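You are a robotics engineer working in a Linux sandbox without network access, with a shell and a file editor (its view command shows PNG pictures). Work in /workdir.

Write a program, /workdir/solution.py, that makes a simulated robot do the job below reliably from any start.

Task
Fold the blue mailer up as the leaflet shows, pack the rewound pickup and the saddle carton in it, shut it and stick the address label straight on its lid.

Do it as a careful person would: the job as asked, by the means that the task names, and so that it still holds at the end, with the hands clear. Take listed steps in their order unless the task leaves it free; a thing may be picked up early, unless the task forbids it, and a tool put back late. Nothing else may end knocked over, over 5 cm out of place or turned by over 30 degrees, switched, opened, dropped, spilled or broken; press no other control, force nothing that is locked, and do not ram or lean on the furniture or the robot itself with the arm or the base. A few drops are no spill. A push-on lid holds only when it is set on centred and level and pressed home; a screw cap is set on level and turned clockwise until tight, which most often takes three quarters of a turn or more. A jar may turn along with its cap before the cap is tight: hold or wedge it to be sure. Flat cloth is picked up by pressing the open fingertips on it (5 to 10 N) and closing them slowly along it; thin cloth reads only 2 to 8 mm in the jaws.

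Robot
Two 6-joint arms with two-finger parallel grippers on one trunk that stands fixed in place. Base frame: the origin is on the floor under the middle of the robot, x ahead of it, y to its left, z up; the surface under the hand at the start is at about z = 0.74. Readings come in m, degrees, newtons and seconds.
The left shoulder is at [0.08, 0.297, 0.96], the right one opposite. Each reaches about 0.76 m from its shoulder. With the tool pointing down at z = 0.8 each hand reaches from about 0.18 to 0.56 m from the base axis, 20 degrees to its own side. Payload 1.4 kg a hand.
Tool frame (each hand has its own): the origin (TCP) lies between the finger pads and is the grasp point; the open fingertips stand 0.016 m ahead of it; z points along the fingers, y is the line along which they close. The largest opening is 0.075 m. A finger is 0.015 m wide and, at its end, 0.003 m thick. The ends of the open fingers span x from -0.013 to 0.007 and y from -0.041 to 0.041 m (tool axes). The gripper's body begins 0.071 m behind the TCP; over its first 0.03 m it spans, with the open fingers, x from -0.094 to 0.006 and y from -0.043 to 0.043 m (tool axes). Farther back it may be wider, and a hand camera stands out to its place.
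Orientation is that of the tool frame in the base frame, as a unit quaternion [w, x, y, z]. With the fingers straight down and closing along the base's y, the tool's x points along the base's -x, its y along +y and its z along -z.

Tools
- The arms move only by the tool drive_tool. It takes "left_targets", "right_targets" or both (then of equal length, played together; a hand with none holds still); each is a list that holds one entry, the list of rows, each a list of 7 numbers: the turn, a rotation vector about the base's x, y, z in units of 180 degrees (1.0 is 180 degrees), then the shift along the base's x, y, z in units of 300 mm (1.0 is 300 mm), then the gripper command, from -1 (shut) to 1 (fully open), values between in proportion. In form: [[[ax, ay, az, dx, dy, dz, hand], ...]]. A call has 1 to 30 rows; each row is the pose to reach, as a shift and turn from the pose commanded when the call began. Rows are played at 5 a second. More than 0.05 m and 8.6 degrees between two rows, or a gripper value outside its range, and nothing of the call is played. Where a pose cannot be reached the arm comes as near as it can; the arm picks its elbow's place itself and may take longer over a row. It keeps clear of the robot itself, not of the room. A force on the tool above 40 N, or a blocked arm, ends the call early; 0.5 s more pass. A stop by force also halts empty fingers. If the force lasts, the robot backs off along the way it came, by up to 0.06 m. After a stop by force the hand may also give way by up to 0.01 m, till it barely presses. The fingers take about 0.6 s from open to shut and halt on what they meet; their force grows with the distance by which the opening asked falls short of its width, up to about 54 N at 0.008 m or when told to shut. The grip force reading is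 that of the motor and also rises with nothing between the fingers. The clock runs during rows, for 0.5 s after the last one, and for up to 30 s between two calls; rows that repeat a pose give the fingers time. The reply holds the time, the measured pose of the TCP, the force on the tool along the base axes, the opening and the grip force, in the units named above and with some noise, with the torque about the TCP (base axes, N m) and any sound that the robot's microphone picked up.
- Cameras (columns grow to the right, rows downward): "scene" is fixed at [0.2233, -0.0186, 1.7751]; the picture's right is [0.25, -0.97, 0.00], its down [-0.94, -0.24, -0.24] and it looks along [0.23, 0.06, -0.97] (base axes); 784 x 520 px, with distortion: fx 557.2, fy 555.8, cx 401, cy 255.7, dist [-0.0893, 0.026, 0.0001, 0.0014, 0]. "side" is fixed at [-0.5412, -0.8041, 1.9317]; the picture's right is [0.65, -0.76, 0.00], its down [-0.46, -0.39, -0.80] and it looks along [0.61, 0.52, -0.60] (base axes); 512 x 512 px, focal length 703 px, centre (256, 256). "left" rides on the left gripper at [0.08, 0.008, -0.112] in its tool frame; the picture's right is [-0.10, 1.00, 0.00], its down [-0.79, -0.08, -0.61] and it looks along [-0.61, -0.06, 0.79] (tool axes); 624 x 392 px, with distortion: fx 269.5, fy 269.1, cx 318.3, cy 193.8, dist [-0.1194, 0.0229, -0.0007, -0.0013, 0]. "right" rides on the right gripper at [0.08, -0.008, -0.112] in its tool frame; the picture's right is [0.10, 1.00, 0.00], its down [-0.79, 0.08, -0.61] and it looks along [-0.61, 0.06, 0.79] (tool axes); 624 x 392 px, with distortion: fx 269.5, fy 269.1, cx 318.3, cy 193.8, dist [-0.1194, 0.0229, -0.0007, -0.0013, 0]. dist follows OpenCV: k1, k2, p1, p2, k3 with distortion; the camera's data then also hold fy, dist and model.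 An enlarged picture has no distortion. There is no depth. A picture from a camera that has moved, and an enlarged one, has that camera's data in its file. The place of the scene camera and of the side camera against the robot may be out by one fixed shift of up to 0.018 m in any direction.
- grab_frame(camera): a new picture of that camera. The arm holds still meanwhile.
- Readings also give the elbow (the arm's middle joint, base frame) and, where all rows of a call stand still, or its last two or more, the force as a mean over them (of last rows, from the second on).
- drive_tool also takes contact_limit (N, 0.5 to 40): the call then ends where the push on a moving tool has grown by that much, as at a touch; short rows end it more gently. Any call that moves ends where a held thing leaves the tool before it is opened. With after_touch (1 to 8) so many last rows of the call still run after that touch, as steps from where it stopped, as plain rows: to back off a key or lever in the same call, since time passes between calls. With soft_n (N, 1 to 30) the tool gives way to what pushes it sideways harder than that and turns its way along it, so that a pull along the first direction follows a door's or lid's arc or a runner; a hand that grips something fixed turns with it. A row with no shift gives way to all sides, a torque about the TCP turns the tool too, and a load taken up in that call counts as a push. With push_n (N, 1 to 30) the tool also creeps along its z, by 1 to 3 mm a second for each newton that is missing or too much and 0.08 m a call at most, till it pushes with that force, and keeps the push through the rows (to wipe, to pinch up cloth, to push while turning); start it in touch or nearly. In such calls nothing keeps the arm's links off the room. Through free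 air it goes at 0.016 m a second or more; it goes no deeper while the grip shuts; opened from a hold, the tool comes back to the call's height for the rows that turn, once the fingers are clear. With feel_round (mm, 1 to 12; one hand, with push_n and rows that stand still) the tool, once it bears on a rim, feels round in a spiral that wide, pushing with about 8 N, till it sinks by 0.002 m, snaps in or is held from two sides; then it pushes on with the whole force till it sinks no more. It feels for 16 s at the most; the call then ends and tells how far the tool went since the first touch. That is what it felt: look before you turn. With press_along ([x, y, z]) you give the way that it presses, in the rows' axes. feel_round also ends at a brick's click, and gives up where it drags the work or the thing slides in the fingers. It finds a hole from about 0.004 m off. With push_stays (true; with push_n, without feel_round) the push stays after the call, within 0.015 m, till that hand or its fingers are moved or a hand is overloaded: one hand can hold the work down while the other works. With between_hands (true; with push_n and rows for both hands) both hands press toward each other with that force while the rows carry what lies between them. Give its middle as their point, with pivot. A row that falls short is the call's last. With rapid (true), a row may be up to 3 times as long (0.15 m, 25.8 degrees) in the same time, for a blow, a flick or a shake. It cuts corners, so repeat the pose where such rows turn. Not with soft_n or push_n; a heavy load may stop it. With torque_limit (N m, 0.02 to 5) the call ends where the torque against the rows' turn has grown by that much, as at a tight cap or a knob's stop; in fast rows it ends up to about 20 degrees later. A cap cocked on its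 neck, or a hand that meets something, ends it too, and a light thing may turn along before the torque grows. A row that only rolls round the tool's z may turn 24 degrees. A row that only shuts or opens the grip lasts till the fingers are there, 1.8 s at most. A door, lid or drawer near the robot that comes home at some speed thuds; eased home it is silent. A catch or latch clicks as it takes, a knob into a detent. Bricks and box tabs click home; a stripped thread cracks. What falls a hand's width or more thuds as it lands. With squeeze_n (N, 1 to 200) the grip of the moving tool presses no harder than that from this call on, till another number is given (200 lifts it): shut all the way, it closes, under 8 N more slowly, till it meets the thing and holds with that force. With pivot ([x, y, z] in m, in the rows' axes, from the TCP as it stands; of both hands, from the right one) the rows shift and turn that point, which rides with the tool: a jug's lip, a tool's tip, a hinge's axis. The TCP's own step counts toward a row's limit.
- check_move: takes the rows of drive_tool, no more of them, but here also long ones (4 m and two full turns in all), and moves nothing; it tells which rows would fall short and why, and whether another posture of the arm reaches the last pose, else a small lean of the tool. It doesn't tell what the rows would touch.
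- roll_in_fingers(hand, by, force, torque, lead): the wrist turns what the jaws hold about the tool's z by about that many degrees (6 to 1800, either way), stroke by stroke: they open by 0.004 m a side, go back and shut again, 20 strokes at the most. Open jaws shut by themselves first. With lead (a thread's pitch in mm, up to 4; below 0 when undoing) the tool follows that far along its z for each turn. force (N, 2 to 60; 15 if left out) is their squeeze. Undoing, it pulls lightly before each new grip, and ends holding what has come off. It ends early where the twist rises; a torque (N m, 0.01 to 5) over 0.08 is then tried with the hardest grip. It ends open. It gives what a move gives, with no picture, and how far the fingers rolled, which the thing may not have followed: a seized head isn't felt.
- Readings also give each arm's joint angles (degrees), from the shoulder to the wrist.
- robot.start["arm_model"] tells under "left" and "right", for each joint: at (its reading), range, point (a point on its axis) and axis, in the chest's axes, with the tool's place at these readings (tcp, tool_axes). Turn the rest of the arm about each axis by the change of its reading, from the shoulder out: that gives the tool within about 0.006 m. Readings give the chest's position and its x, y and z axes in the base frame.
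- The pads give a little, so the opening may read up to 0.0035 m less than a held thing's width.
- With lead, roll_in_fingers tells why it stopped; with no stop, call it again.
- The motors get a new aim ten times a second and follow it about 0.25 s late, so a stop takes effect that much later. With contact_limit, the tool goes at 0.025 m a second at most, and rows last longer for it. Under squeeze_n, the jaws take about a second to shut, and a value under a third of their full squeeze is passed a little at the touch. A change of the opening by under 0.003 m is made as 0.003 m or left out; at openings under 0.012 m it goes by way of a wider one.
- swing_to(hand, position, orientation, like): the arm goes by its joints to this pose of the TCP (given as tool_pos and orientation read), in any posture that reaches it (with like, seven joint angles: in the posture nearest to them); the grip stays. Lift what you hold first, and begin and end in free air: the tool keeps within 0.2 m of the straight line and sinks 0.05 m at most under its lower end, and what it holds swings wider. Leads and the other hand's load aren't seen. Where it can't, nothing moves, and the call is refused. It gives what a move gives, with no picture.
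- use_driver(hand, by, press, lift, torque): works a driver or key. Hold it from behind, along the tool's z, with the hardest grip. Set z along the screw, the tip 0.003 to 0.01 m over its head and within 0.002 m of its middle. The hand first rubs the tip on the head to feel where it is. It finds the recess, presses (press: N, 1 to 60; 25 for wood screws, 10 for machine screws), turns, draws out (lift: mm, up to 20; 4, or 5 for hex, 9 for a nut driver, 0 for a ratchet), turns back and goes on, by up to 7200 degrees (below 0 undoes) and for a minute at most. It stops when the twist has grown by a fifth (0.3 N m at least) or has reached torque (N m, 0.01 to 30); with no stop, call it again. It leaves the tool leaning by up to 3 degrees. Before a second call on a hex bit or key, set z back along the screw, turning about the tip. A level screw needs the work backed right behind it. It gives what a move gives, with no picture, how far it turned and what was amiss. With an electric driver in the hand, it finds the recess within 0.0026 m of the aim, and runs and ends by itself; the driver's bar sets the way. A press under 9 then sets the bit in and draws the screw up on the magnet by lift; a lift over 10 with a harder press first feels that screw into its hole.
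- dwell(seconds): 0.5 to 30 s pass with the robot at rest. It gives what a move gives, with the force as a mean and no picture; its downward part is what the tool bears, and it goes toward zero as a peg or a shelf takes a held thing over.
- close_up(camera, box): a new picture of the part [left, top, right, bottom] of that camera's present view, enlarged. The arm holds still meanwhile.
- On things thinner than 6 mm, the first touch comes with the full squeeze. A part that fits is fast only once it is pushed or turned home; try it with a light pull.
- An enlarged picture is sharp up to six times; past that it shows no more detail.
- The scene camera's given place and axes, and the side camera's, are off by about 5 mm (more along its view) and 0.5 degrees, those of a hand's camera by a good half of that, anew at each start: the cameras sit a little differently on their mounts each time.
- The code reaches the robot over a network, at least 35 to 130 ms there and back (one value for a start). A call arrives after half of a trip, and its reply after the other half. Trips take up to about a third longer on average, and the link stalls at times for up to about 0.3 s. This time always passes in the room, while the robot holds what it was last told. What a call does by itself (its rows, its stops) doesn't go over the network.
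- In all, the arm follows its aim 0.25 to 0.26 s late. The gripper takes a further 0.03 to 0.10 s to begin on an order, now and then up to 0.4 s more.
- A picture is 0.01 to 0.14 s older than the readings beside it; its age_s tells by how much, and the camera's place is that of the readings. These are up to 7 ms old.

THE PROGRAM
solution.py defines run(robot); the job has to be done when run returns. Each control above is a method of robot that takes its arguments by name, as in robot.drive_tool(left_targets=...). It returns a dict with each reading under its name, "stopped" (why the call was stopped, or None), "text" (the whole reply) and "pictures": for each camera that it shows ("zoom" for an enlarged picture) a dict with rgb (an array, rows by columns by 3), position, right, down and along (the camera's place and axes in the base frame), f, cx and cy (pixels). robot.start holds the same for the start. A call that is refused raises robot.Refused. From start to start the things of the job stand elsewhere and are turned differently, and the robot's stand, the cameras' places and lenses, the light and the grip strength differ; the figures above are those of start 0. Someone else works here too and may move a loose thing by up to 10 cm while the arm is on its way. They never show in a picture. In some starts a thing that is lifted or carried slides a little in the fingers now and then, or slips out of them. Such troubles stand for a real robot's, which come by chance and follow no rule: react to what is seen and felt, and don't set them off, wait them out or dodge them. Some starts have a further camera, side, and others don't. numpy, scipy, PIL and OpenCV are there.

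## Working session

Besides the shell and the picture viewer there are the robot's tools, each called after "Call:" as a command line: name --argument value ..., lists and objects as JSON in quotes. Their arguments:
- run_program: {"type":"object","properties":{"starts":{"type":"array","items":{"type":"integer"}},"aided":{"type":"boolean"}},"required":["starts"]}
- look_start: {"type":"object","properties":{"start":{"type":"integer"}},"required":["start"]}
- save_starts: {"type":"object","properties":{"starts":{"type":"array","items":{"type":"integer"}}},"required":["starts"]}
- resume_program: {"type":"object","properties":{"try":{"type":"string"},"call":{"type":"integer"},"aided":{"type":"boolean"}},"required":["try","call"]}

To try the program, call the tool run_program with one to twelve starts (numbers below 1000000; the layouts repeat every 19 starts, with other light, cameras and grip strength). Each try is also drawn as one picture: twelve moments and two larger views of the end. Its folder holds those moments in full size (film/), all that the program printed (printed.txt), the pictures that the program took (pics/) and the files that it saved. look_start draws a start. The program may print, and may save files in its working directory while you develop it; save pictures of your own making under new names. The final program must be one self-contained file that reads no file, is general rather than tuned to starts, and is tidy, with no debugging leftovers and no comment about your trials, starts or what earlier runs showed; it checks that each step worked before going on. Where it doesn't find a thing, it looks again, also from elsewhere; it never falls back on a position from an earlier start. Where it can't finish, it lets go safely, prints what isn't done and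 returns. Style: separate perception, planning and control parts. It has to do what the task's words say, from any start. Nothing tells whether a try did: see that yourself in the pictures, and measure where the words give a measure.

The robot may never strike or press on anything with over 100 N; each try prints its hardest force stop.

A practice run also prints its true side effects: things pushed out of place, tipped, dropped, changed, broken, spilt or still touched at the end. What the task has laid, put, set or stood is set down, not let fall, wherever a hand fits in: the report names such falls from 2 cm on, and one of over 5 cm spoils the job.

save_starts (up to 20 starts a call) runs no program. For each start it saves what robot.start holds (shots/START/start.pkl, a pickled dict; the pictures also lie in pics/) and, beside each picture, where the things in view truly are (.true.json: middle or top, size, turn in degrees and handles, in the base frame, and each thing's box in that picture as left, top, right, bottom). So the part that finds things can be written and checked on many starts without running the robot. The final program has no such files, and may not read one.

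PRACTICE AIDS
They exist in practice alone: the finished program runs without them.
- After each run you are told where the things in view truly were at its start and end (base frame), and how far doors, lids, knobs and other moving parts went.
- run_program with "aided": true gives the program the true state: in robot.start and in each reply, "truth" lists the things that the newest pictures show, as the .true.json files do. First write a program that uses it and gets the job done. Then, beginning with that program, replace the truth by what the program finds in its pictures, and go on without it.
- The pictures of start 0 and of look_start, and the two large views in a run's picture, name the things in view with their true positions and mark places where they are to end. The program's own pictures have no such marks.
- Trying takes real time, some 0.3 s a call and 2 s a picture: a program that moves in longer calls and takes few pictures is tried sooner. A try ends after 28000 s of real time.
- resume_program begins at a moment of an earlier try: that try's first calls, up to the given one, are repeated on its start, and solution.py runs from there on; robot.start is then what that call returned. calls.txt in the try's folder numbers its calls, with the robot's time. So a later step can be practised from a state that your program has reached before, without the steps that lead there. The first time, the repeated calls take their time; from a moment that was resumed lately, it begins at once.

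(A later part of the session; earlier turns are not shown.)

```bash
cd /workdir && cat src/60_control.py src/70_job.py dev/job.py dev/harness.py dev/mk.sh dev/out.sh
```

```text
# ======================================================================================
# Control
# ======================================================================================

class Rig:
    """Drives the arms along true fingertip poses and takes calibrated pictures."""

    def __init__(self, robot):
        self.robot = robot
        self.reply = start = robot.start
        self.arms = {hand: Arm(hand, start["arm_model"][hand], start["chest position"]) for hand in HANDS}
        self.calibration = Calibration(self.arms)
        self.lenses = {name: View(picture) for name, picture in start["pictures"].items()}
        self.mounts = {hand: inverse(self.read_tip(hand)) @ self.lenses[hand].given for hand in HANDS}
        self.command = {hand: self.read_tip(hand) for hand in HANDS}
        self.grip = dict.fromkeys(HANDS, FULL_OPENING)
        self.sounds = []

    def read_tip(self, hand):
        w, x, y, z = self.reply[f"{hand}_orientation"]
        axes = Rotation.from_quat([x, y, z, w]).as_matrix()
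        return pose(1000 * np.array(self.reply[f"{hand}_tool_pos"]), axes) @ TIP_IN_TOOL

    def motor(self, hand):
        return np.radians(np.array(self.reply[f"{hand}_joint angles"])[REAL_JOINTS])

    def tip(self, hand):
        """Where the fingertips truly are."""
        arm = self.arms[hand]
        return arm.forward(arm.true_joints(arm.solve(self.read_tip(hand))[0]))

    def opening(self, hand):
        return 1000 * self.reply[f"{hand}_opening"]

    def force(self, hand):
        return np.array(self.reply[f"{hand}_wrist_force"])

    def balls(self, hand):
        return self.arms[hand].balls(self.arms[hand].solve(self.tip(hand))[0][None], self.opening(hand))

    def commanded(self, hand, stop):
        """The pose to command so that the fingertips truly come to a stop's pose and press with its force."""
        arm = self.arms[hand]
        q, slack = arm.solve(stop.pose)
        if slack < -12:
            raise Trouble(f"a pose is out of the {hand} arm's reach")
        return arm.forward(arm.motor_joints(q) + (arm.lead(q, stop.force) if stop.force.any() else 0))

    def follow(self, hand, stops, hold=1, **options):
        return self.follow_together({hand: stops}, hold, **options)

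    def follow_together(self, strokes, hold=1, **options):
        """Move hands in step through their stops; gives False if the robot cut the move short."""
        poses, grips, durations = {}, {}, []
        for hand, stops in strokes.items():
            path = poses[hand] = np.array([self.command[hand]] + [self.commanded(hand, stop) for stop in stops])
            grips[hand] = np.array([self.grip[hand]] + [stop.opening for stop in stops])
            steps = np.array([stop.speed for stop in stops]) / 5
            durations += [np.linalg.norm(np.diff(path[:, :3, 3], axis=0), axis=1) / np.minimum(steps, 42),
                          np.linalg.norm(turn_between(path[:-1], path[1:]), axis=1) / np.minimum(steps * 0.6, 7.5),
                          np.abs(np.diff(grips[hand])) / (2 * steps)]
        clock = np.r_[0, np.cumsum(1e-6 + np.max(durations, 0))]
        times = np.linspace(0, clock[-1], int(np.ceil(clock[-1])) + 1)[1:]
        places = np.interp(np.r_[times, [clock[-1]] * hold], clock, np.arange(len(clock)))
        for first in range(0, len(places), 30):
            part, targets = places[first:first + 30], {}
            legs = np.minimum(part.astype(int), len(clock) - 2)
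            for hand in strokes:
                path = np.array([blend(*poses[hand][leg:leg + 2], place - leg) for leg, place in zip(legs, part)])
                grip = np.interp(part, np.arange(len(clock)), grips[hand])
                start, tools = self.command[hand] @ inverse(TIP_IN_TOOL), path @ inverse(TIP_IN_TOOL)
                rows = np.c_[turn_between(start, tools) / 180, (tools - start)[:, :3, 3] / 300, 2 * grip / FULL_OPENING - 1]
                targets[f"{hand}_targets"] = [rows.tolist()]
                self.command[hand], self.grip[hand] = path[-1], grip[-1]
            self.reply = self.robot.drive_tool(**targets, **options)
            if self.reply["stopped"] or "out of reach" in self.reply["text"]:
                self.command |= {hand: self.read_tip(hand) for hand in strokes}
                return False
        return True

    def wait(self, seconds):
        self.reply = self.robot.dwell(seconds=seconds)

    def look(self, camera, around=None, radius=None):
        """A picture, enlarged to a ball round a point if one is given."""
        if around is None:
            self.reply = self.reply | self.robot.grab_frame(camera=camera)
            return self.placed(View(self.reply["pictures"][camera]), camera)
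        lens = self.lenses[camera]
        frame = self.camera_frame(camera)
        half = radius * lens.focal[0] / np.linalg.norm(around - frame[:3, 3]) * lens.size / lens.size[1]
        half = np.clip(half, lens.size / 12, lens.size / 2 - 1)
        middle = np.clip(lens.project(around, frame), half, lens.size - half)
        self.reply = self.reply | self.robot.close_up(camera=camera, box=[int(v) for v in (*middle - half, *middle + half)])
        return self.placed(View(self.reply["pictures"]["zoom"]), camera)

    def camera_frame(self, camera):
        mount = small_motion(self.calibration.mounts.get(camera, np.zeros(6)))
        return (self.tip(camera) @ self.mounts[camera] if camera in HANDS else self.lenses[camera].given) @ mount

    def placed(self, view, camera):
        if camera in HANDS:
            arm = self.arms[camera]
            view.hand, view.mount = camera, self.mounts[camera]
            view.motor = arm.solve(self.read_tip(camera))[0]
            view.sag = arm.sag(view.motor)
        view.frame = self.camera_frame(camera)
        return view


# ======================================================================================
# The job
# ======================================================================================

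OTHER = {"left": "right", "right": "left"}
CALIBRATION_POSES = [(0, 0, 0, 0, 170), (25, 30, 80, -30, 110), (-20, -30, 70, 30, 120), (30, -25, -20, 0, 100),
                     (-15, 30, -70, 20, 120), (20, 0, -100, -20, 130), (-25, 0, 20, 40, 90), (35, 10, 110, 0, 90)]
PIN_FORCE = 22.0


class Worker:
    """What all steps share: the state of the things, moves through free air, holding and shifting the mailer."""

    def __init__(self, robot):
        self.rig = Rig(robot)
        self.room = Room()
        self.mailer = Mailer(pose(WORK_AREA))
        self.things = {}
        self.pins = {}

    def note(self, name, frame):
        self.things[name], self.room.blocks[name] = frame, obstacle(name, frame)

    def go(self, hand, goal, opening):
        rig = self.rig
        start = rig.tip(hand), rig.opening(hand)
        return rig.follow(hand, plan_route(rig.arms[hand], self.room, self.mailer, start, (goal, opening), rig.balls(OTHER[hand])))

    def park(self, hand, opening=0.0):
        self.unpin(hand)
        goal = natural_pose(self.rig.arms[hand], (300, -SIDE[hand] * 430, 1000))
        if np.linalg.norm((goal - self.rig.tip(hand))[:3, 3]) > 30:
            self.go(hand, goal, opening)

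    def swept(self, hand, stops):
        arm = self.rig.arms[hand]
        return arm.balls(arm.solve(np.array([stop.pose for stop in stops]))[0], np.array([stop.opening for stop in stops]))

    def make_room(self, hand, stops):
        """Take the other hand away if it is near these stops."""
        if OTHER[hand] not in self.pins and gaps(self.swept(hand, stops[::2]), self.rig.balls(OTHER[hand])).min() < 35:
            self.park(OTHER[hand])

    def pin(self, hand, spots, stops, pressed=None):
        """Hold the card down at one of the spots, clear of the other hand's stops."""
        rig, swept = self.rig, self.swept(OTHER[hand], stops[::2] + stops[-1:])
        if hand in self.pins and gaps(rig.balls(hand), swept)[0] > CLEAR_OF_ROBOT and all(
                self.room.slack(rig.balls(hand), stop.mailer, self.pins[hand].touch)[0] > -3 for stop in stops[::2]):
            return
        pin = pin_stops(pressed or self.mailer, spots, PIN_FORCE)
        if not np.isfinite(plan_pin(rig.arms[hand], self.room, pin, [stop.mailer for stop in stops[2::2]], swept)):
            raise Trouble("no place to hold the mailer down")
        for either in HANDS:
            self.unpin(either)
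        if pressed is None:
            self.make_room(hand, [pin])
        self.go(hand, pose((15 if pressed is None else 28) * Z) @ pin.pose, 0)
        rig.follow(hand, [Stop(pin.pose, self.mailer, 0, -Z, speed=30), pin])
        self.pins[hand] = pin

    def unpin(self, hand):
        if hand in self.pins:
            at = self.pins.pop(hand).pose
            self.rig.follow(hand, [Stop(at, self.mailer, speed=40), Stop(pose(15 * Z) @ at, self.mailer)])

    def choose(self, ways, others=None):
        """The best of some ways and its strokes."""
        cost, way, strokes = best_way(self.rig.arms, self.room, self.mailer, ways, others)
        if way is None:
            raise Trouble("no way to reach the card")
        return way, strokes

    def way_for(self, *steps):
        """The way to do the first of some steps, after sliding the mailer to a better place if need be."""
        for attempt in range(4):
            cost, way, _ = best_way(self.rig.arms, self.room, self.mailer, steps[0](self.mailer))
            if cost < 3.5 + attempt:
                break
            goal = place_for(self.rig.arms, self.room, self.mailer, steps)
            if goal is None or np.allclose(goal, self.mailer.frame):
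                break
            self.slide(goal)
        if way is None:
            raise Trouble("no place for the mailer where the card can be reached")
        return way

    def carrying(self, ways, goal):
        """The best of some grips, with the mailer slid to a place or as near to it as one grip allows."""
        for share in (1, 0.75, 0.5, 0.3) if goal is not None else ():
            part_way = blend(self.mailer.frame, goal, share)
            way = best_way(self.rig.arms, self.room, self.mailer, [carried(way, part_way) for way in ways])[1]
            if way:
                return way
        return None

    def slide(self, goal):
        way = self.carrying(holding_ways(self.mailer), goal)
        if way is None:
            raise Trouble("no way to slide the mailer")
        self.grip_and_turn(way)

    def approach(self, hand, stops):
        """Bring a hand to the first of some stops and look at the mailer from there."""
        self.unpin(hand)
        self.make_room(hand, stops)
        self.go(hand, stops[0].pose, stops[0].opening)
        self.observe(hand)

    def play(self, hand, stops, hold=1):
        if stops:
            self.rig.follow(hand, stops, hold)
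            self.mailer = stops[-1].mailer

    def pry(self, hand, panel, edge, shares, slope, spots, later):
        """Lift a panel that lies on the table, so that it stays a little off it; the other hand holds the card down."""
        way, (stops,) = self.choose(pry_ways(hand, panel, edge, shares, slope))
        self.unpin(hand)
        self.pin(OTHER[hand], spots, stops + later)
        self.approach(hand, stops)
        stops, = self.choose([way])[1]
        self.play(hand, stops[:4], hold=2)
        self.play(hand, stops[4:])
        self.observe(hand)

    def grip_and_turn(self, way, seconds=0):
        """Take hold of the card, by an ear if the way has a wall as its kind; move it, hold it so, and let go."""
        hand, s, w = way.hand, SIDE[way.hand], 1 if way.kind == "back" else -1
        take = self.choose([way])[1][0]
        if way.kind:
            ear = f"{hand} {way.kind} ear"
            spots = [(-s * x, w * y, abs(x - 10) / 30 + abs(y - 10) / 30) for x in (10, 35, 50) for y in (-15, 10)]
            if self.mailer.angles[ear] < 8:
                self.pry(hand, ear, (s * 127.5, w * 76), {ear: 1}, 42, spots, take)
                take = self.choose([way])[1][0]
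            self.pin(OTHER[hand], spots, take)
        else:
            self.park(OTHER[hand])
        self.approach(hand, take)
        take, there, back, leave = self.choose([way])[1]
        self.play(hand, take, hold=2)
        self.park(OTHER[hand])
        self.play(hand, there)
        if seconds:
            self.rig.wait(seconds)
        self.play(hand, back + leave)
        self.observe("scene")


class Folder(Worker):
    """The steps of the leaflet."""

    def raise_walls(self):
        steps = [raise_ways, front_ways, overfold_ways]
        way = self.way_for(*steps)
        goal = place_for(self.rig.arms, self.room, way.strokes(self.mailer)[-1][-1].mailer, steps[1:])
        self.grip_and_turn(self.carrying([way], goal) or way, 8)
        self.push_front(self.way_for(*steps[1:]))
        self.grip_and_turn(self.way_for(overfold_ways), 15)

    def push_front(self, way):
        rig, hand, other, s = self.rig, way.hand, OTHER[way.hand], SIDE[way.hand]
        spots = [(-s * x, y, abs(x - 10) / 40 + abs(y - 15) / 40) for x in (0, 10, 35, 50, 65) for y in (15, 35)]
        self.approach(hand, sum(self.choose([way])[1], []))
        take, there, back = self.choose([way])[1]
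        if self.mailer.angles["front"] < 14:
            press, release = self.choose([Way(other, 0, rock_stroke, -s * 45)], self.swept(hand, take))[1]
            self.go(other, press[0].pose, 0)
            self.play(other, press)
            self.play(hand, take)
            self.play(other, release)
            self.mailer = take[-1].mailer
            self.pin(other, spots, there + back, there[0].mailer)
        else:
            self.pin(other, spots, take + there + back)
            self.play(hand, take)
        self.play(hand, there)
        rig.wait(15)
        self.play(hand, back)
        self.observe("scene")
# ---------------- dev job
class Job(Folder):
    def __init__(s,robot): Worker.__init__(s,Spy(robot))
    def survey(s):
        v=s.rig.look('scene'); s.room=Room((),*table_edges(v)); ey=s.room.left_edge
        s.note('leaflet',find_figure(v,'leaflet',(660,0),220,np.arange(-110,-69,3))); s.note('feeder',find_figure(v,'feeder',(450,-330),220,np.arange(-150,-29,6)))
        for n in ITEMS: s.note(n,find_figure(v,n,(400,ey-230),240,np.arange(0,180,8)))
    def observe(s,cam='scene',name=None,move=True):
        v=s.rig.look('scene',s.mailer.point(0,20,40),230) if cam=='scene' else s.rig.look(cam)
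        if name: save(v,name)
        keep(s,v)
        spy=s.rig.robot; F=s.fix@spy.frame(); d=inverse(s.mailer.frame)@F
        if move and (np.linalg.norm(d[:2,3])>1.6 or abs(yaw_of(d))>1.1): s.mailer=s.mailer.moved(F); print('  moved',d[:2,3],round(yaw_of(d),1))
        s.mailer=s.mailer.folded({k:a for k,a in spy.angles().items() if k in spy.fresh})
        print(f'[{spy.n}] seen',' '.join(f'{SHORT[k]}={a:.0f}' for k,a in s.mailer.angles.items() if abs(a)>1.5))
    def choose(s,ways,others=None):
        t=time.time()
        try: way,st=Worker.choose(s,ways,others)
        except Trouble: diagnose(s,ways,8,others); raise
        if way is getattr(s,'last',None): return way,st
        s.last=way; print(f'way {way.hand} {way.maker.__name__}{str([d for d in way.details if not isinstance(d,(dict,np.ndarray))]).replace(" ","")} {time.time()-t:.0f}s',s.attitude(sum(st,[]))); return way,st
    def pin(s,hand,*a,**k):
        old=s.pins.get(hand); Worker.pin(s,hand,*a,**k)
        if old is not s.pins[hand]: s.show('pin '+s.attitude([s.pins[hand]])+' ',hand,s.pins[hand])
    def show(s,tag,hand,stop=None):
        rig=s.rig; spy=rig.robot; I=inverse(s.mailer.frame); T=I@rig.tip(hand); m=I@s.fix@spy.frame(); want=(stop.mailer if stop else s.mailer).angles
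        e=I[:3,:3]@(rig.tip(hand)-stop.pose)[:3,3] if stop else np.zeros(0); r=lambda v:str(np.round(v).astype(int).tolist()).replace(' ','')
        print(f'[{spy.n}] {tag} {hand[0]}{r(T[:3,3])} e{r(e)} F{r(I[:3,:3]@rig.force(hand))} o{rig.opening(hand):.1f} M{r(m[:2,3])}y{yaw_of(m):.0f}t{spy.truth["blue mailer"]["tilt"]}',
              ' '.join(f'{SHORT[k]}={a:.0f}/{want[k]:.0f}' for k,a in spy.angles().items() if k in spy.fresh and max(abs(a-s.mailer.angles[k]),abs(a-want[k]))>2.5))
    def attitude(s,stops):
        I=inverse(s.mailer.frame); f=lambda v: f'{np.degrees(np.arctan2(v[1],v[0])):.0f}'
        o=[f'{np.degrees(np.arccos(-T[2,2])):.0f}@{f(-T[:3,2])}c{f(T[:3,0])}' for T in (I@x.pose for x in stops)]
        o=[x for i,x in enumerate(o) if i==0 or x!=o[i-1]]
        return ' '.join(o if len(o)<7 else [o[int(i)] for i in np.linspace(0,len(o)-1,6)])
    def zoom(s,h,name,r=35): save(s.rig.look(h,s.rig.tip(h)[:3,3],r),name)
    def play(s,hand,stops,hold=1):
        every=getattr(s,'every',99)
        for i in range(0,len(stops),every):
            part=stops[i:i+every]; s.rig.follow(hand,part,hold); s.show(f'{i+len(part)}/{len(stops)}',hand,part[-1])
        if stops: s.mailer=stops[-1].mailer
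    def slide(s,goal):
        print('slide to',goal[:2,3],round(yaw_of(goal)),'from',s.mailer.frame[:2,3],round(yaw_of(s.mailer.frame))); Worker.slide(s,goal)
def keep(j,v):
    spy=j.rig.robot; os.makedirs('views',exist_ok=True)
    d={k:getattr(v,k) for k in ('frame','given','focal','centre','dist','hand')}; d['jpg']=cv2.imencode('.png',v.rgb)[1]
    d|=dict(truth=j.fix@spy.frame(),angles=j.mailer.angles|{k:a for k,a in spy.angles().items() if k in spy.fresh},fresh=set(spy.fresh),guess=(j.mailer.frame,j.mailer.angles),balls=[j.rig.balls(h)[0] for h in HANDS],things=dict(j.things))
    pickle.dump(d,open(f'views/{spy.n:03d}.pkl','wb'))
def resume(robot,path):
    j,spy=restore(robot,'/workdir/runs/'+path); j.rig.robot=spy; j.rig.reply=robot.start
    if not hasattr(j,'things'): j.things={}; j.pins={}; j.scene0=None; j.survey()
    return j
def why(arm,room,stops,others=None):
    for i,st in enumerate(stops):
        ok=np.flatnonzero(np.isfinite(st.cost)); q,js=arm.solve(st.poses[ok]); g=js>4; o=f'stop {i}: n {len(ok)} joints ok {g.sum()} (best {js.max(initial=-99):.0f})'
        if g.any():
            b=arm.balls(q[g],st.opening); sl=room.slack(b,st.mailer,st.touch,st.ignore,others); k=sl.argmax(); o+=f' room ok {(sl>-3).sum()} (best {sl.max():.1f})'
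            if sl.max()<0:
                c=b[k]; parts={n:st.mailer.distances(c,[n])-BALL_RADII-(CLEAR_IN_TOUCH if n in st.touch else CLEAR) for n in PANELS if n not in st.ignore}
                parts|={n:B.distances(c)-BALL_RADII-CLEAR for n,B in (room.blocks|{'platform':PLATFORM}).items() if n not in st.ignore}
                parts['table']=c[:,2]-BALL_RADII-TABLE-(CLEAR_IN_TOUCH if 'table' in st.touch else CLEAR)
                o+=' '+' '.join(f'{n}:{v.min():.0f}(back {BALL_BACK[v.argmin()]:.0f})' for n,v in parts.items() if v.min()<0)
            if (sl>-3).any(): continue
        print(o)
    for n in range(1,len(stops)+1):
        if not np.isfinite(plan_stroke(arm,room,stops[:n],others)): print('dies at',n-1); break
    I=inverse(stops[0].mailer.frame); f=lambda v: f'{np.degrees(np.arctan2(v[1],v[0])):.0f}'
    for k in (max(n-2,0),n-1):
        st=stops[k]; c=rate(arm,room,st,np.arange(len(st.cost)),others); o=np.argsort(c)[:8]
        print(k,np.isfinite(c).sum(),[f'{np.degrees(np.arccos(-T[2,2])):.0f}@{f(-T[:3,2])}c{f(T[:3,0])}:{x:.1f}' for T,x in zip(I@st.poses[o],c[o])])
def reason(arm,room,st,others=None):
    ok=np.flatnonzero(np.isfinite(st.cost)); q,js=arm.solve(st.poses[ok]); g=js>4
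    if not g.any():
        k=js.argmax(); d=np.degrees(np.minimum(q[k]-arm.limits[:,0],arm.limits[:,1]-q[k])); return f'j{d.argmin()}:{js[k]:.0f}'
    b=arm.balls(q[g],st.opening); sl=room.slack(b,st.mailer,st.touch,st.ignore,others); c=b[sl.argmax()]
    if sl.max()>-3: return 'turn'
    parts={SHORT.get(n,n):st.mailer.distances(c,[n])-BALL_RADII-(CLEAR_IN_TOUCH if n in st.touch else CLEAR) for n in PANELS if n not in st.ignore}
    parts|={n:B.distances(c)-BALL_RADII-(14 if n=='platform' else CLEAR) for n,B in (room.blocks|{'platform':PLATFORM}).items() if n not in st.ignore}
    parts['table']=c[:,2]-BALL_RADII-TABLE-(CLEAR_IN_TOUCH if 'table' in st.touch else CLEAR)
    n=min(parts,key=lambda n:parts[n].min()); return f'{n}:{parts[n].min():.0f}b{BALL_BACK[parts[n].argmin()]:.0f}'
def diagnose(j,ways,n=8,others=None):
    got=[]
    for w in ways:
        k,h,c=[d for d in w.details if not isinstance(d,(dict,np.ndarray))],w.hand,w.cost
        stops=sum(w.strokes(j.mailer),[]); arm=j.rig.arms[h]
        bad=[i for i,st in enumerate(stops) if not np.isfinite(rate(arm,j.room,st,np.flatnonzero(np.isfinite(st.cost)),others)).any()]
        got.append((len(bad)+c/10,h,k,bad,stops))
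    for _,h,k,bad,stops in sorted(got,key=lambda g:g[0])[:n]:
        print(h[0],k,len(stops),' '.join(f'{i}={reason(j.rig.arms[h],j.room,stops[i],others)}' for i in bad[:7]) or f'{plan_stroke(j.rig.arms[h],j.room,stops,others):.1f}')
# ---------------- dev harness
import signal, pickle, os, time, json
np.set_printoptions(precision=1, suppress=True, linewidth=200)
def watchdog(sec):
    def boom(*a): raise RuntimeError('watchdog')
    signal.signal(signal.SIGALRM,boom); signal.alarm(sec)
SHORT={n:''.join(w[0] for w in n.split()) if ' ' in n else n for n in CREASES}
def truth_name(n):
    return n.replace('blue mailer ','').replace('wall top','top').replace(' wall','').replace('lid wing','wing').replace(' flap','')
class Spy:
    def __init__(s,robot):
        s.robot=robot; s.start=robot.start; s.n=0; s.truth={}; s.fresh=set(); s.take(robot.start); s.Refused=getattr(robot,'Refused',Exception); s.hist=[]
    def take(s,r):
        if 'truth' in r:
            s.fresh=set()
            for t in r['truth']: s.truth[truth_name(t['name'])]=t; s.fresh.add(truth_name(t['name']))
    def __getattr__(s,k):
        f=getattr(s.robot,k)
        def call(**kw):
            r=f(**kw); s.n+=1; s.take(r)
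            if k!='check_move':
                extra=[l for l in r['text'].split('\n') if not l.startswith(('time','left_','right_','chest','left joints','right joints','taken')) and 'f, cx' not in l]
                if r['stopped'] or extra: print(f'  !![{s.n}]',r['stopped'],[e[:170] for e in extra])
            return r
        return call
    def frame(s):
        t=s.truth['blue mailer']; return flat_pose(t['centre'][0]*1000,t['centre'][1]*1000,t['yaw'],TABLE)
    def angles(s): return {k:t['now'] for k,t in s.truth.items() if 'now' in t and k in CREASES}
def rep(rig,M,tag=''):
    s=rig.robot; I=inverse(M); o=f'[{s.n}] {tag:9s}'
    for h in HANDS:
        t=rig.tip(h)
        if t[2,3]<880: o+=f' {h[0]}{np.round((I@t)[:3,3]).astype(int)}e{I[:3,:3]@(t-rig.aim(h))[:3,3]}F{I[:3,:3]@rig.force(h)}'.replace('  ',' ')
    if 'blue mailer' in s.truth:
        m=s.truth['blue mailer']; o+=f' M{np.round(apply(I,np.array(m["centre"])*1000)).astype(int)}y{wrap(m["yaw"]-yaw_of(M)):.0f}t{m["tilt"]}'
    print(o,' '.join(f'{SHORT[k]}{"=" if k in s.fresh else "~"}{a:.0f}' for k,a in s.angles().items() if abs(a)>0.9))
def save(view,name): cv2.imwrite(name+'.jpg',view.rgb[:,:,::-1])
def checkpoint(obj,rig,name):
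    obj.last=None; spy=rig.robot; rig.robot=None; rig.reply={k:v for k,v in rig.reply.items() if k!='pictures'}
    sg=rig.calibration.sightings; rig.calibration.sightings=[]
    with open(f'ck_{name}.pkl','wb') as f: Pk(f).dump((obj,spy.n,spy.truth))
    rig.robot=spy; rig.calibration.sightings=sg; print(f'CHECKPOINT {name} call {spy.n}')
class Pk(pickle.Pickler):
    def persistent_id(s,o):
        if isinstance(o,type) and globals().get(o.__name__) is o and o.__module__ not in ('builtins',) and not o.__module__.startswith(('scipy','numpy')): return o.__name__
    def reducer_override(s,o):
        c=type(o)
        if globals().get(c.__name__) is c and not c.__module__.startswith(('scipy','numpy','builtins')):
            import copyreg; return copyreg._reconstructor,(c,object,None),o.__dict__
        return NotImplemented
class Un(pickle.Unpickler):
    def persistent_load(s,n): return globals()[n]
def restore(robot,path):
    obj,n,truth=Un(open(path,'rb')).load(); spy=Spy(robot); spy.n=n; spy.truth=truth|spy.truth; return obj,spy
def tool(M,p,lean,cam):
    z=-unit(lean); x=np.asarray(cam,float); x=unit(x-z*(x@z))
    return M@pose(p,np.c_[x,np.cross(z,x),z])
#!/bin/bash
cd /workdir; cat src/*.py dev/harness.py dev/job.py "$@" > solution.py; python3 -m py_compile solution.py; date +%T
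#!/bin/bash
cd /workdir; n=$(ls -d runs/* | tail -1 | cut -c1-8); for d in ${n}_*; do echo "== $d"; cut -c1-${1:-250} $d/printed.txt | tail -${2:-70}; done; date +%T
```

Call:
resume_program --try "027_start6" --call 34 --aided true

```text
start 6: the program ran to its end; ended at 245 s after 61 calls; force stops 0; side effects: none; picture: runs/042_start6/film.png
truly, at the start (base frame, m): blue mailer middle [0.386, -0.112, 0.741], turned -69.0 degrees; rewound pickup middle [0.363, 0.195, 0.748], turned -5.0 degrees; blue mailer inside top [0.39, -0.11, 0.743], turned -69.0 degrees; saddle carton middle [0.483, 0.137, 0.748], turned -30.0 degrees; address label middle [0.448, -0.36, 0.815], turned -127.0 degrees; blue mailer left inner wall middle [0.323, 0.053, 0.741], turned to -0.0 degrees (shut 90.0, open 0.0); blue mailer right front ear middle [0.349, -0.236, 0.741], turned to -0.0 degrees (shut 90.0, open 0.0); blue mailer left wall top middle [0.334, 0.023, 0.741], turned to -0.0 degrees (shut 90.0, open 0.0); blue mailer left outer wall middle [0.346, -0.007, 0.741], turned to -0.0 degrees (shut 90.0, open 0.0); blue mailer front wall middle [0.311, -0.141, 0.741], turned to 0.0 degrees (shut 90.0, open 0.0); blue mailer right outer wall middle [0.426, -0.217, 0.741], turned to -0.0 degrees (shut 90.0, open 0.0); blue mailer right wall top middle [0.438, -0.247, 0.741], turned to -0.0 degrees (shut 90.0, open 0.0); blue mailer left back ear middle [0.423, 0.012, 0.741], turned to 0.0 degrees (shut 90.0, open 0.0); blue mailer left front ear middle [0.276, -0.045, 0.741], turned to -0.0 degrees (shut 90.0, open 0.0); blue mailer right inner wall middle [0.449, -0.277, 0.741], turned to -0.0 degrees (shut 90.0, open 0.0); blue mailer right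 back ear middle [0.497, -0.179, 0.741], turned to 0.0 degrees (shut 90.0, open 0.0)
truly, at the end (base frame, m): blue mailer middle [0.381, -0.023, 0.746], turned -95.0 degrees; rewound pickup middle [0.363, 0.195, 0.748], turned -5.0 degrees; blue mailer inside top [0.385, -0.023, 0.747], turned -95.0 degrees; saddle carton middle [0.483, 0.137, 0.748], turned -31.0 degrees; address label middle [0.448, -0.36, 0.815], turned -127.0 degrees; blue mailer right lid wing middle [0.441, -0.126, 0.848], turned to 0.0 degrees (shut 90.0, open 0.0); blue mailer right back ear middle [0.428, -0.131, 0.768], turned to 0.5 degrees (shut 90.0, open 0.0); blue mailer right wall top middle [0.368, -0.167, 0.742], turned to 1.3 degrees (shut 90.0, open 0.0); blue mailer right outer wall middle [0.371, -0.135, 0.742], turned to 2.2 degrees (shut 90.0, open 0.0); blue mailer right inner wall middle [0.366, -0.199, 0.742], turned to 0.7 degrees (shut 90.0, open 0.0); blue mailer lid middle [0.449, -0.033, 0.852], turned to 2.5 degrees (shut 90.0, open 0.0); blue mailer back wall middle [0.437, -0.029, 0.774], turned to 79.5 degrees (shut 90.0, open 0.0); blue mailer tuck flap middle [0.459, -0.038, 0.926], turned to -0.0 degrees (shut 90.0, open 0.0); blue mailer right front ear middle [0.293, -0.118, 0.742], turned to 1.8 degrees (shut 90.0, open 0.0); blue mailer front wall middle [0.301, -0.016, 0.746], turned to 0.7 degrees (shut 90.0, open 0.0); label feeder middle [0.482, -0.386, 0.777], turned -127.0 degrees
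truly, parts that move: blue mailer left inner wall turns from 90 (shut) to 0 (open) degrees: -0 at the start, -0 to -0 on the way, -0 at the end; blue mailer right front ear turns from 90 (shut) to 0 (open) degrees: -0 at the start, -0 to 1.8 on the way, 1.8 at the end; blue mailer left wall top turns from 90 (shut) to 0 (open) degrees: -0 at the start, -0 to -0 on the way, -0 at the end; blue mailer left outer wall turns from 90 (shut) to 0 (open) degrees: -0 at the start, -0 to 0.4 on the way, 0.3 at the end; blue mailer front wall turns from 90 (shut) to 0 (open) degrees: 0 at the start, 0 to 1.3 on the way, 0.7 at the end; blue mailer right outer wall turns from 90 (shut) to 0 (open) degrees: -0 at the start, -0.9 to 2.2 on the way, 2.2 at the end; blue mailer right wall top turns from 90 (shut) to 0 (open) degrees: -0 at the start, -0 to 2.1 on the way, 1.3 at the end; blue mailer left back ear turns from 90 (shut) to 0 (open) degrees: 0 at the start, 0 to 45.5 on the way, 17.8 at the end
 !![66] None ['stops so far: 1']
[66] 9/10 r[25,12,33] e[-5,16,5] F[1,-1,-1] o44.0 M[-1,9]y0t0 front=1/137 back=47/52
  !![67] None ['stops so far: 1']
[67] 10/10 r[25,11,25] e[-5,10,1] F[-1,-2,2] o44.0 M[-1,9]y0t0 front=1/145 back=47/52
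    tilt 0 1.1
  !![69] None ['stops so far: 1']
  !![70] None ['stops so far: 1']
[70] 3/5 r[30,-26,49] e[0,1,-1] F[0,1,-1] o44.0 M[-1,8]y-0t0 front=1/95 back=47/52
  !![71] None ['stops so far: 1']
[71] 5/5 r[31,-51,75] e[1,-3,-3] F[-1,0,-1] o44.0 M[-1,8]y-0t0 front=1/79 back=47/52
    tilt 0 1.1
  moved [-0.9  8. ] -0.0
[73] seen back=47 lbe=18
CHECKPOINT f1 call 73
slide to [360. -40.] -70 from [ 391.9 -113.5] -67
way left strokes[] 0s 63@171c-150 63@169c-151 63@168c-153
  !![74] None ['stops so far: 1']
  !![75] None ['stops so far: 1']
  !![76] None ['stops so far: 1']
[77] seen back=47 lbe=18
  !![78] None ['stops so far: 1']
[78] 4/4 l[-68,86,103] e[-8,-3,-13] F[0,-1,-2] o2.4 M[6,-1]y3t0 back=66/72 lid=6/0
  !![79] None ['stops so far: 1']
[79] 2/2 l[-143,86,104] e[-7,-4,-12] F[2,2,0] o2.4 M[-71,-6]y-0t0 back=67/72 lid=6/0
  !![80] None ['stops so far: 1']
[80] 3/3 l[-143,140,113] e[-8,-6,-14] F[2,0,-2] o44.8 M[9,-11]y7t0 back=48/47
  moved [  9.2 -10.6] 6.7
[81] seen back=48 lbe=18
slide to [360. -40.] -80 from [353.2 -52.3] -63
way left strokes[] 0s 63@171c-151 63@163c-160 63@155c-168
  !![82] None ['stops so far: 1']
[83] seen back=48 lbe=18
  !![84] None ['stops so far: 1']
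[84] 4/4 l[-67,86,107] e[-7,-2,-10] F[1,2,0] o2.4 M[7,-4]y2t0 back=65/72 lid=9/1
  !![85] None ['stops so far: 1']
[85] 2/2 l[-49,109,108] e[-9,-4,-8] F[-1,-2,1] o2.4 M[-3,3]y-14t0 back=67/72 lid=8/1
  !![86] None ['stops so far: 1']
[86] 3/3 l[-142,135,116] e[-7,-7,-15] F[-1,4,-2] o43.4 M[8,-13]y5t0 back=49/48
  moved [  8.  -13.4] 4.7
[87] seen back=49 lid=4 lbe=18
way right regrip_stroke['back','right',143,(111,85),22,59,-1] 0s 34@23c163 33@-30c161 44@-43c-170 59@-53c-154 42@-41c179 31@10c167
  !![88] None ['stops so far: 1']
  !![89] None ['stops so far: 1']
[90] seen back=49 lid=4 lbe=18
  !![91] None ['stops so far: 1']
[91] 4/4 r[110,57,35] e[-1,-2,1] F[2,3,2] o2.0 M[-13,10]y-8t0 back=70/71
  !![92] None ['stops so far: 1']
[92] 6/6 r[104,22,29] e[-7,-2,7] F[-1,1,9] o2.8 M[-10,-14]y6t1 back=133/143
  !![93] None ['stops so far: 1']
  !![94] None ['stops so far: 1']
[94] 7/7 r[132,54,70] e[-1,-3,-4] F[0,0,-1] o26.0 M[-16,35]y-20t3 back=80/80
  moved [-16.4  35.4] -20.0
[95] seen back=80 lid=2 lbe=18 rfe=2 ro=2
CHECKPOINT walls call 95
```

```bash
cd /workdir && grep -v "stops so far" runs/042_start6/printed.txt | cut -c1-260 | head -60; ls runs/042_start6 runs/042_start6/pics | head -60
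```

```text
way left raise_stroke['back','left',100,(109,88),45,31,-1] 0s 15@142c-92 38@143c-102 46@160c-114 46@-162c-121 58@-151c-148 58@171c-130
way left pry_stroke['leftbackear',(-127.5,76),42,0,-1] 0s 7@180c-90
[37] pin 0@-180c-135  r[13,7,0] e[3,-3,-3] F[0,-2,20] o0.0 M[0,0]y-0t0 
[39] seen 
[40] 4/4 l[-101,78,2] e[0,2,-1] F[-8,0,1] o43.6 M[0,0]y-0t0 
[41] 6/6 l[-101,76,37] e[0,0,-4] F[2,2,0] o43.0 M[0,0]y-0t0 lbe=8/19
[42] seen lbe=8
way left raise_stroke['back','left',100,(109,88),45,31,-1] 0s 15@142c-92 38@143c-102 46@160c-114 46@-162c-121 58@-151c-148 58@171c-130
[44] seen lbe=8
[45] 10/10 l[-102,84,22] e[-1,-4,1] F[-3,-5,2] o2.0 M[0,0]y-0t0 lbe=46/45
[48] 8/8 l[-113,38,30] e[-4,-4,-6] F[0,0,2] o2.0 M[2,-2]y3t0 lbe=5/20 back=98/100
[50] 7/7 l[-145,73,57] e[1,0,-2] F[-1,0,-2] o25.8 M[4,1]y2t0 lbe=18/20 back=52/55
  moved [3.5 0.8] 2.0
[51] seen back=52 lbe=18
CHECKPOINT f0 call 51
way right front_stroke[30,-1] 0s 4@-90c-0 14@-90c-0 12@-90c-0
[53] seen back=52 lbe=18
way left rock_stroke[-45] 0s 24@-150c-158 27@-145c-156 24@-150c-158
[55] 3/3 l[-43,124,71] e[2,-1,5] F[0,0,0] o0.0 M[-1,1]y-1t5 back=49/52
    tilt 5 1.2
[57] 3/3 r[30,-77,-21] e[0,-1,0] F[0,3,0] o44.0 M[-2,9]y0t2 back=47/52
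    tilt 2 1.2
[59] 2/2 l[-44,82,96] e[1,2,-2] F[-2,0,-1] o0.0 M[-2,9]y0t2 back=47/52
    tilt 2 1.2
[63] pin 51@-157c-130  l[-71,35,3] e[-6,1,-2] F[-2,0,2] o0.0 M[-1,9]y0t0 front=1/24 back=47/52
[64] 3/10 r[26,-55,21] e[-4,17,8] F[-1,0,-1] o44.0 M[-1,9]y0t0 front=1/48 back=47/52
[65] 6/10 r[26,-11,54] e[-4,26,18] F[0,-2,0] o44.0 M[-1,9]y0t0 front=1/92 back=47/52
[66] 9/10 r[25,12,33] e[-5,16,5] F[1,-1,-1] o44.0 M[-1,9]y0t0 front=1/137 back=47/52
[67] 10/10 r[25,11,25] e[-5,10,1] F[-1,-2,2] o44.0 M[-1,9]y0t0 front=1/145 back=47/52
    tilt 0 1.1
[70] 3/5 r[30,-26,49] e[0,1,-1] F[0,1,-1] o44.0 M[-1,8]y-0t0 front=1/95 back=47/52
[71] 5/5 r[31,-51,75] e[1,-3,-3] F[-1,0,-1] o44.0 M[-1,8]y-0t0 front=1/79 back=47/52
    tilt 0 1.1
  moved [-0.9  8. ] -0.0
[73] seen back=47 lbe=18
CHECKPOINT f1 call 73
slide to [360. -40.] -70 from [ 391.9 -113.5] -67
way left strokes[] 0s 63@171c-150 63@169c-151 63@168c-153
[77] seen back=47 lbe=18
[78] 4/4 l[-68,86,103] e[-8,-3,-13] F[0,-1,-2] o2.4 M[6,-1]y3t0 back=66/72 lid=6/0
[79] 2/2 l[-143,86,104] e[-7,-4,-12] F[2,2,0] o2.4 M[-71,-6]y-0t0 back=67/72 lid=6/0
[80] 3/3 l[-143,140,113] e[-8,-6,-14] F[2,0,-2] o44.8 M[9,-11]y7t0 back=48/47
  moved [  9.2 -10.6] 6.7
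[81] seen back=48 lbe=18
slide to [360. -40.] -80 from [353.2 -52.3] -63
way left strokes[] 0s 63@171c-151 63@163c-160 63@155c-168
[83] seen back=48 lbe=18
[84] 4/4 l[-67,86,107] e[-7,-2,-10] F[1,2,0] o2.4 M[7,-4]y2t0 back=65/72 lid=9/1
[85] 2/2 l[-49,109,108] e[-9,-4,-8] F[-1,-2,1] o2.4 M[-3,3]y-14t0 back=67/72 lid=8/1
[86] 3/3 l[-142,135,116] e[-7,-7,-15] F[-1,4,-2] o43.4 M[8,-13]y5t0 back=49/48
  moved [  8.  -13.4] 4.7
[87] seen back=49 lid=4 lbe=18
way right regrip_stroke['back','right',143,(111,85),22,59,-1] 0s 34@23c163 33@-30c161 44@-43c-170 59@-53c-154 42@-41c179 31@10c167
[90] seen back=49 lid=4 lbe=18
[91] 4/4 r[110,57,35] e[-1,-2,1] F[2,3,2] o2.0 M[-13,10]y-8t0 back=70/71
[92] 6/6 r[104,22,29] e[-7,-2,7] F[-1,1,9] o2.8 M[-10,-14]y6t1 back=133/143
[94] 7/7 r[132,54,70] e[-1,-3,-4] F[0,0,-1] o26.0 M[-16,35]y-20t3 back=80/80
  moved [-16.4  35.4] -20.0
[95] seen back=80 lid=2 lbe=18 rfe=2 ro=2
CHECKPOINT walls call 95
runs/042_start6:
calls.txt
ck_f0.pkl
ck_f1.pkl
ck_walls.pkl
film
film.png
pics
printed.txt
solution.py
views

runs/042_start6/pics:
047_scene.json
047_scene.png
053_left.json
053_left.png
057_left.json
057_left.png
059_left.json
059_left.png
069_zoom.json
069_zoom.png
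072_right.json
072_right.png
075_right.json
075_right.png
078_right.json
078_right.png
080_right.json
080_right.png
090_right.json
090_right.png
095_right.json
095_right.png
096_zoom.json
096_zoom.png
101_left.json
101_left.png
106_zoom.json
106_zoom.png
108_left.json
108_left.png
113_zoom.json
113_zoom.png
117_right.json
117_right.png
123_zoom.json
123_zoom.png
```

View /workdir/runs/042_start6/film.png

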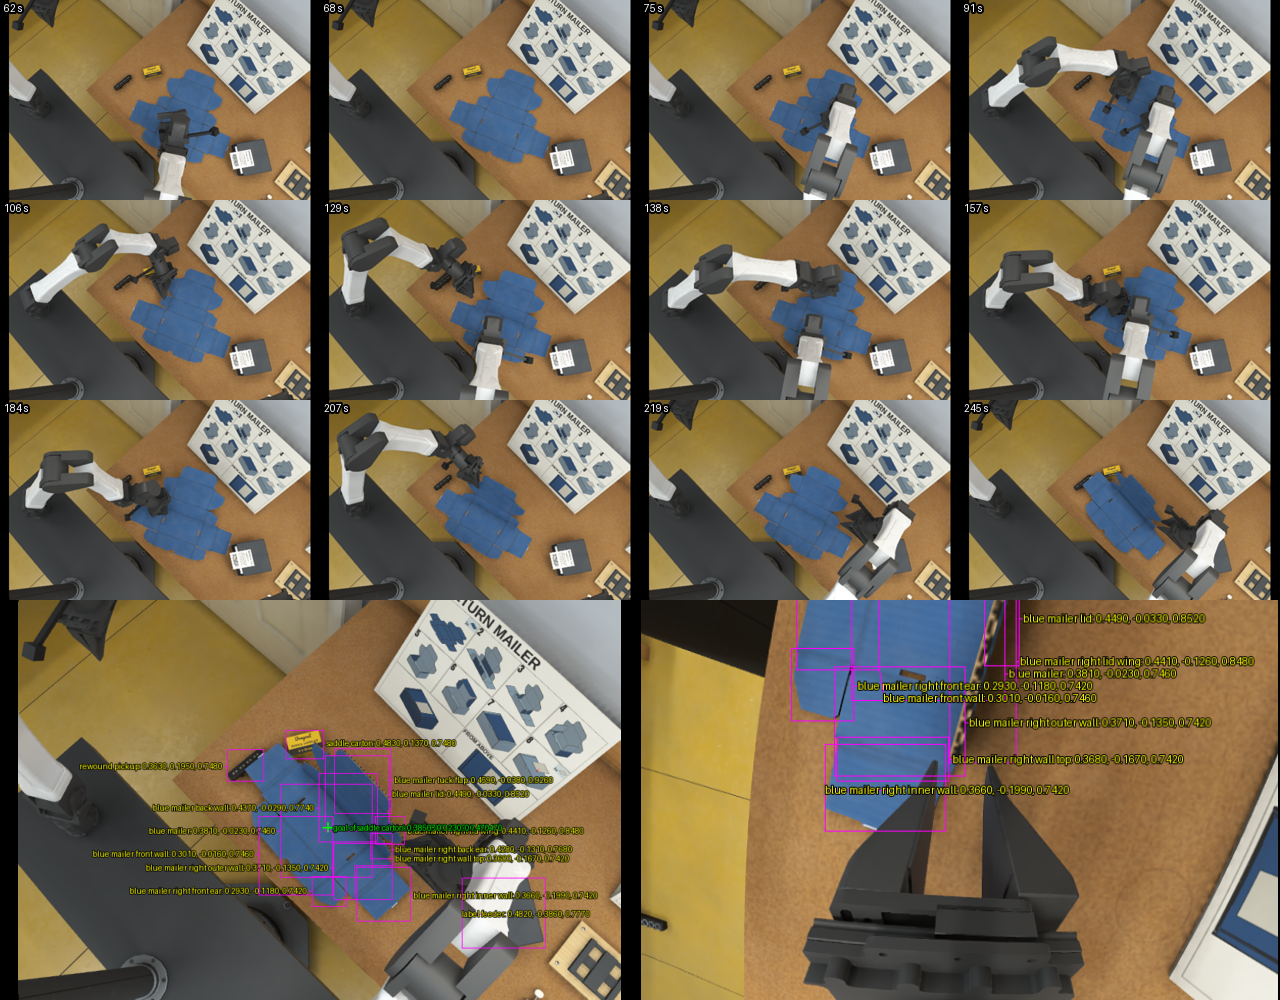

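```bash
cd /workdir && cat dev/c1.py dev/c2.py dev/sv.py dev/b1.py dev/dry.py dev/fake.py
```

```text
import sys
exec(open('/workdir/solution.py').read()); exec(open('/workdir/dev/fake.py').read()); exec(open('/workdir/dev/sv.py').read())
rig=Rig(Fake(10)); room=Room()
def table(ways,angles={},y=0,xs=range(260,441,30),yaws=range(-130,-49,10)):
    print('     '+' '.join(f'{x:14d}' for x in xs))
    for yaw in yaws:
        row=f'{yaw:4d} '
        for x in xs:
            m=Mailer(flat_pose(x,y,yaw,TABLE),angles); c,w,_=best_way(rig.arms,room,m,ways(m))
            row+=f'{"-" if w is None else w.hand[0]+getattr(w,"tag","")+f" {c:.1f}":>14s} '
        print(row,flush=True)
def tagged(tag,w): w.tag=tag; return w
exec(open('/workdir/dev/c1.py').read())
j=Job(Fake(10)); j.room=layout_room(6)[0]
for p in ((364,-38,-66),(340,40,-70),(340,40,-90),(380,40,-90)):
  j.mailer=Mailer(flat_pose(*p,TABLE),{'back':52}); print(p)
  diagnose(j,[Way('right',0,raise_stroke,'front','right',46,(109,88),45,sl,sg) for sl in (-30,0,15,31) for sg in (1,-1)],8)
# dev: survey of all layouts from truth (+leaflet/edges by pictures where known)
def layout_room(n):
    R=pickle.load(open('/workdir/dev/rooms.pkl','rb'))[n]
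    return Room({k:obstacle(k,F) for k,F in R['things'].items()},*R['edges']),Mailer(R['mailer'])
import sys
exec(open('/workdir/solution.py').read()); exec(open('/workdir/dev/fake.py').read()); exec(open('/workdir/dev/sv.py').read())
P=lambda F:f'{F[0,3]:.0f},{F[1,3]:.0f},{yaw_of(F):.0f}'
class W(Folder):
    def grip_and_turn(s,way,seconds=None):
        c,_,st=best_way(s.rig.arms,s.room,s.mailer,[way]); m=st[-1][-1].mailer
        s.o+=f' | {"slide " if seconds is None else ""}{way.hand[0]}{"" if np.allclose(m.frame,s.mailer.frame) else " "+P(m.frame)} {c:.1f}'; s.mailer=m
    def push_front(s,way): s.grip_and_turn(way,1)
for n in map(int,sys.argv[1:]):
    j=W(Fake(10)); j.room,j.mailer=layout_room(n); j.o=f'{n}: {P(j.mailer.frame)}'; t=time.time()
    if os.environ.get('NOITEMS'): j.room=j.room.without(ITEMS)
    try: j.raise_walls()
    except Trouble as e: j.o+=f' {e}'
    print(j.o,f'{time.time()-t:.0f}s',flush=True)
import sys
exec(open('/workdir/solution.py').read()); exec(open('/workdir/dev/fake.py').read()); exec(open('/workdir/dev/sv.py').read())
os.makedirs('/tmp/dry',exist_ok=True); os.chdir('/tmp/dry'); N=int(sys.argv[1])
def resume(robot,path):
    job,spy=restore(robot,'/workdir/runs/'+path); job.rig.robot=spy
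    robot.r=robot.r|{k:v for k,v in job.rig.reply.items() if k not in('truth','text')}; spy.truth=Un(open('/workdir/runs/'+path,'rb')).load()[2]
    if not hasattr(job,'things'): job.things={}; job.pins={}; job.room=layout_room(N)[0]
    return job
Rig.look=Job.zoom=Job.show=Job.observe=lambda *a,**k:None
Rig.tip=lambda s,h: s.want[h] if h in getattr(s,'want',{}) else s.read_tip(h)
_follow=Rig.follow_together
def follow(s,strokes,*a,**k):
    r=_follow(s,strokes,*a,**k); s.want=getattr(s,'want',{})|{h:st[-1].pose for h,st in strokes.items()}; return r
Rig.follow_together=follow
def checkpoint(*a): pass
f=Fake(N); run(f); print('sim s',f.rows/5)
class Fake:
    """Perfect tracking, no physics, no pictures."""
    def __init__(s,n):
        import glob
        s.start=pickle.load(open(f'/workdir/shots/{n}/start.pkl','rb')); t={}
        for f in glob.glob(f'/workdir/shots/{n}/pics/*.true.json'):
            d=json.load(open(f))
            for x in (d if isinstance(d,list) else d.get('things',d)): t[x['name']]=x
        s.start['truth']=list(t.values()); s.r={k:v for k,v in s.start.items() if k not in('pictures','truth')}; s.r['text']='time'; s.rows=0
    def drive_tool(s,**kw):
        for h in HANDS:
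            if h+'_targets' in kw:
                rows=np.array(kw[h+'_targets'][0]); s.rows+=len(rows); r=rows[-1]; w,x,y,z=s.r[h+'_orientation']
                q=(Rotation.from_rotvec(r[:3]*np.pi)*Rotation.from_quat([x,y,z,w])).as_quat()
                s.r=s.r|{h+'_orientation':[q[3],*q[:3]],h+'_tool_pos':np.array(s.r[h+'_tool_pos'])+r[3:6]*.3,h+'_opening':(r[6]+1)*.0375}
        return s.r
    def dwell(s,seconds): s.rows+=5*seconds; return s.r
def fake_job(n):
    j=Job(Fake(n)); j.mailer=Mailer(j.rig.robot.frame()); j.fix=np.eye(4); j.truth_blocks()
    for h in HANDS: j.park(h)
    return j
```

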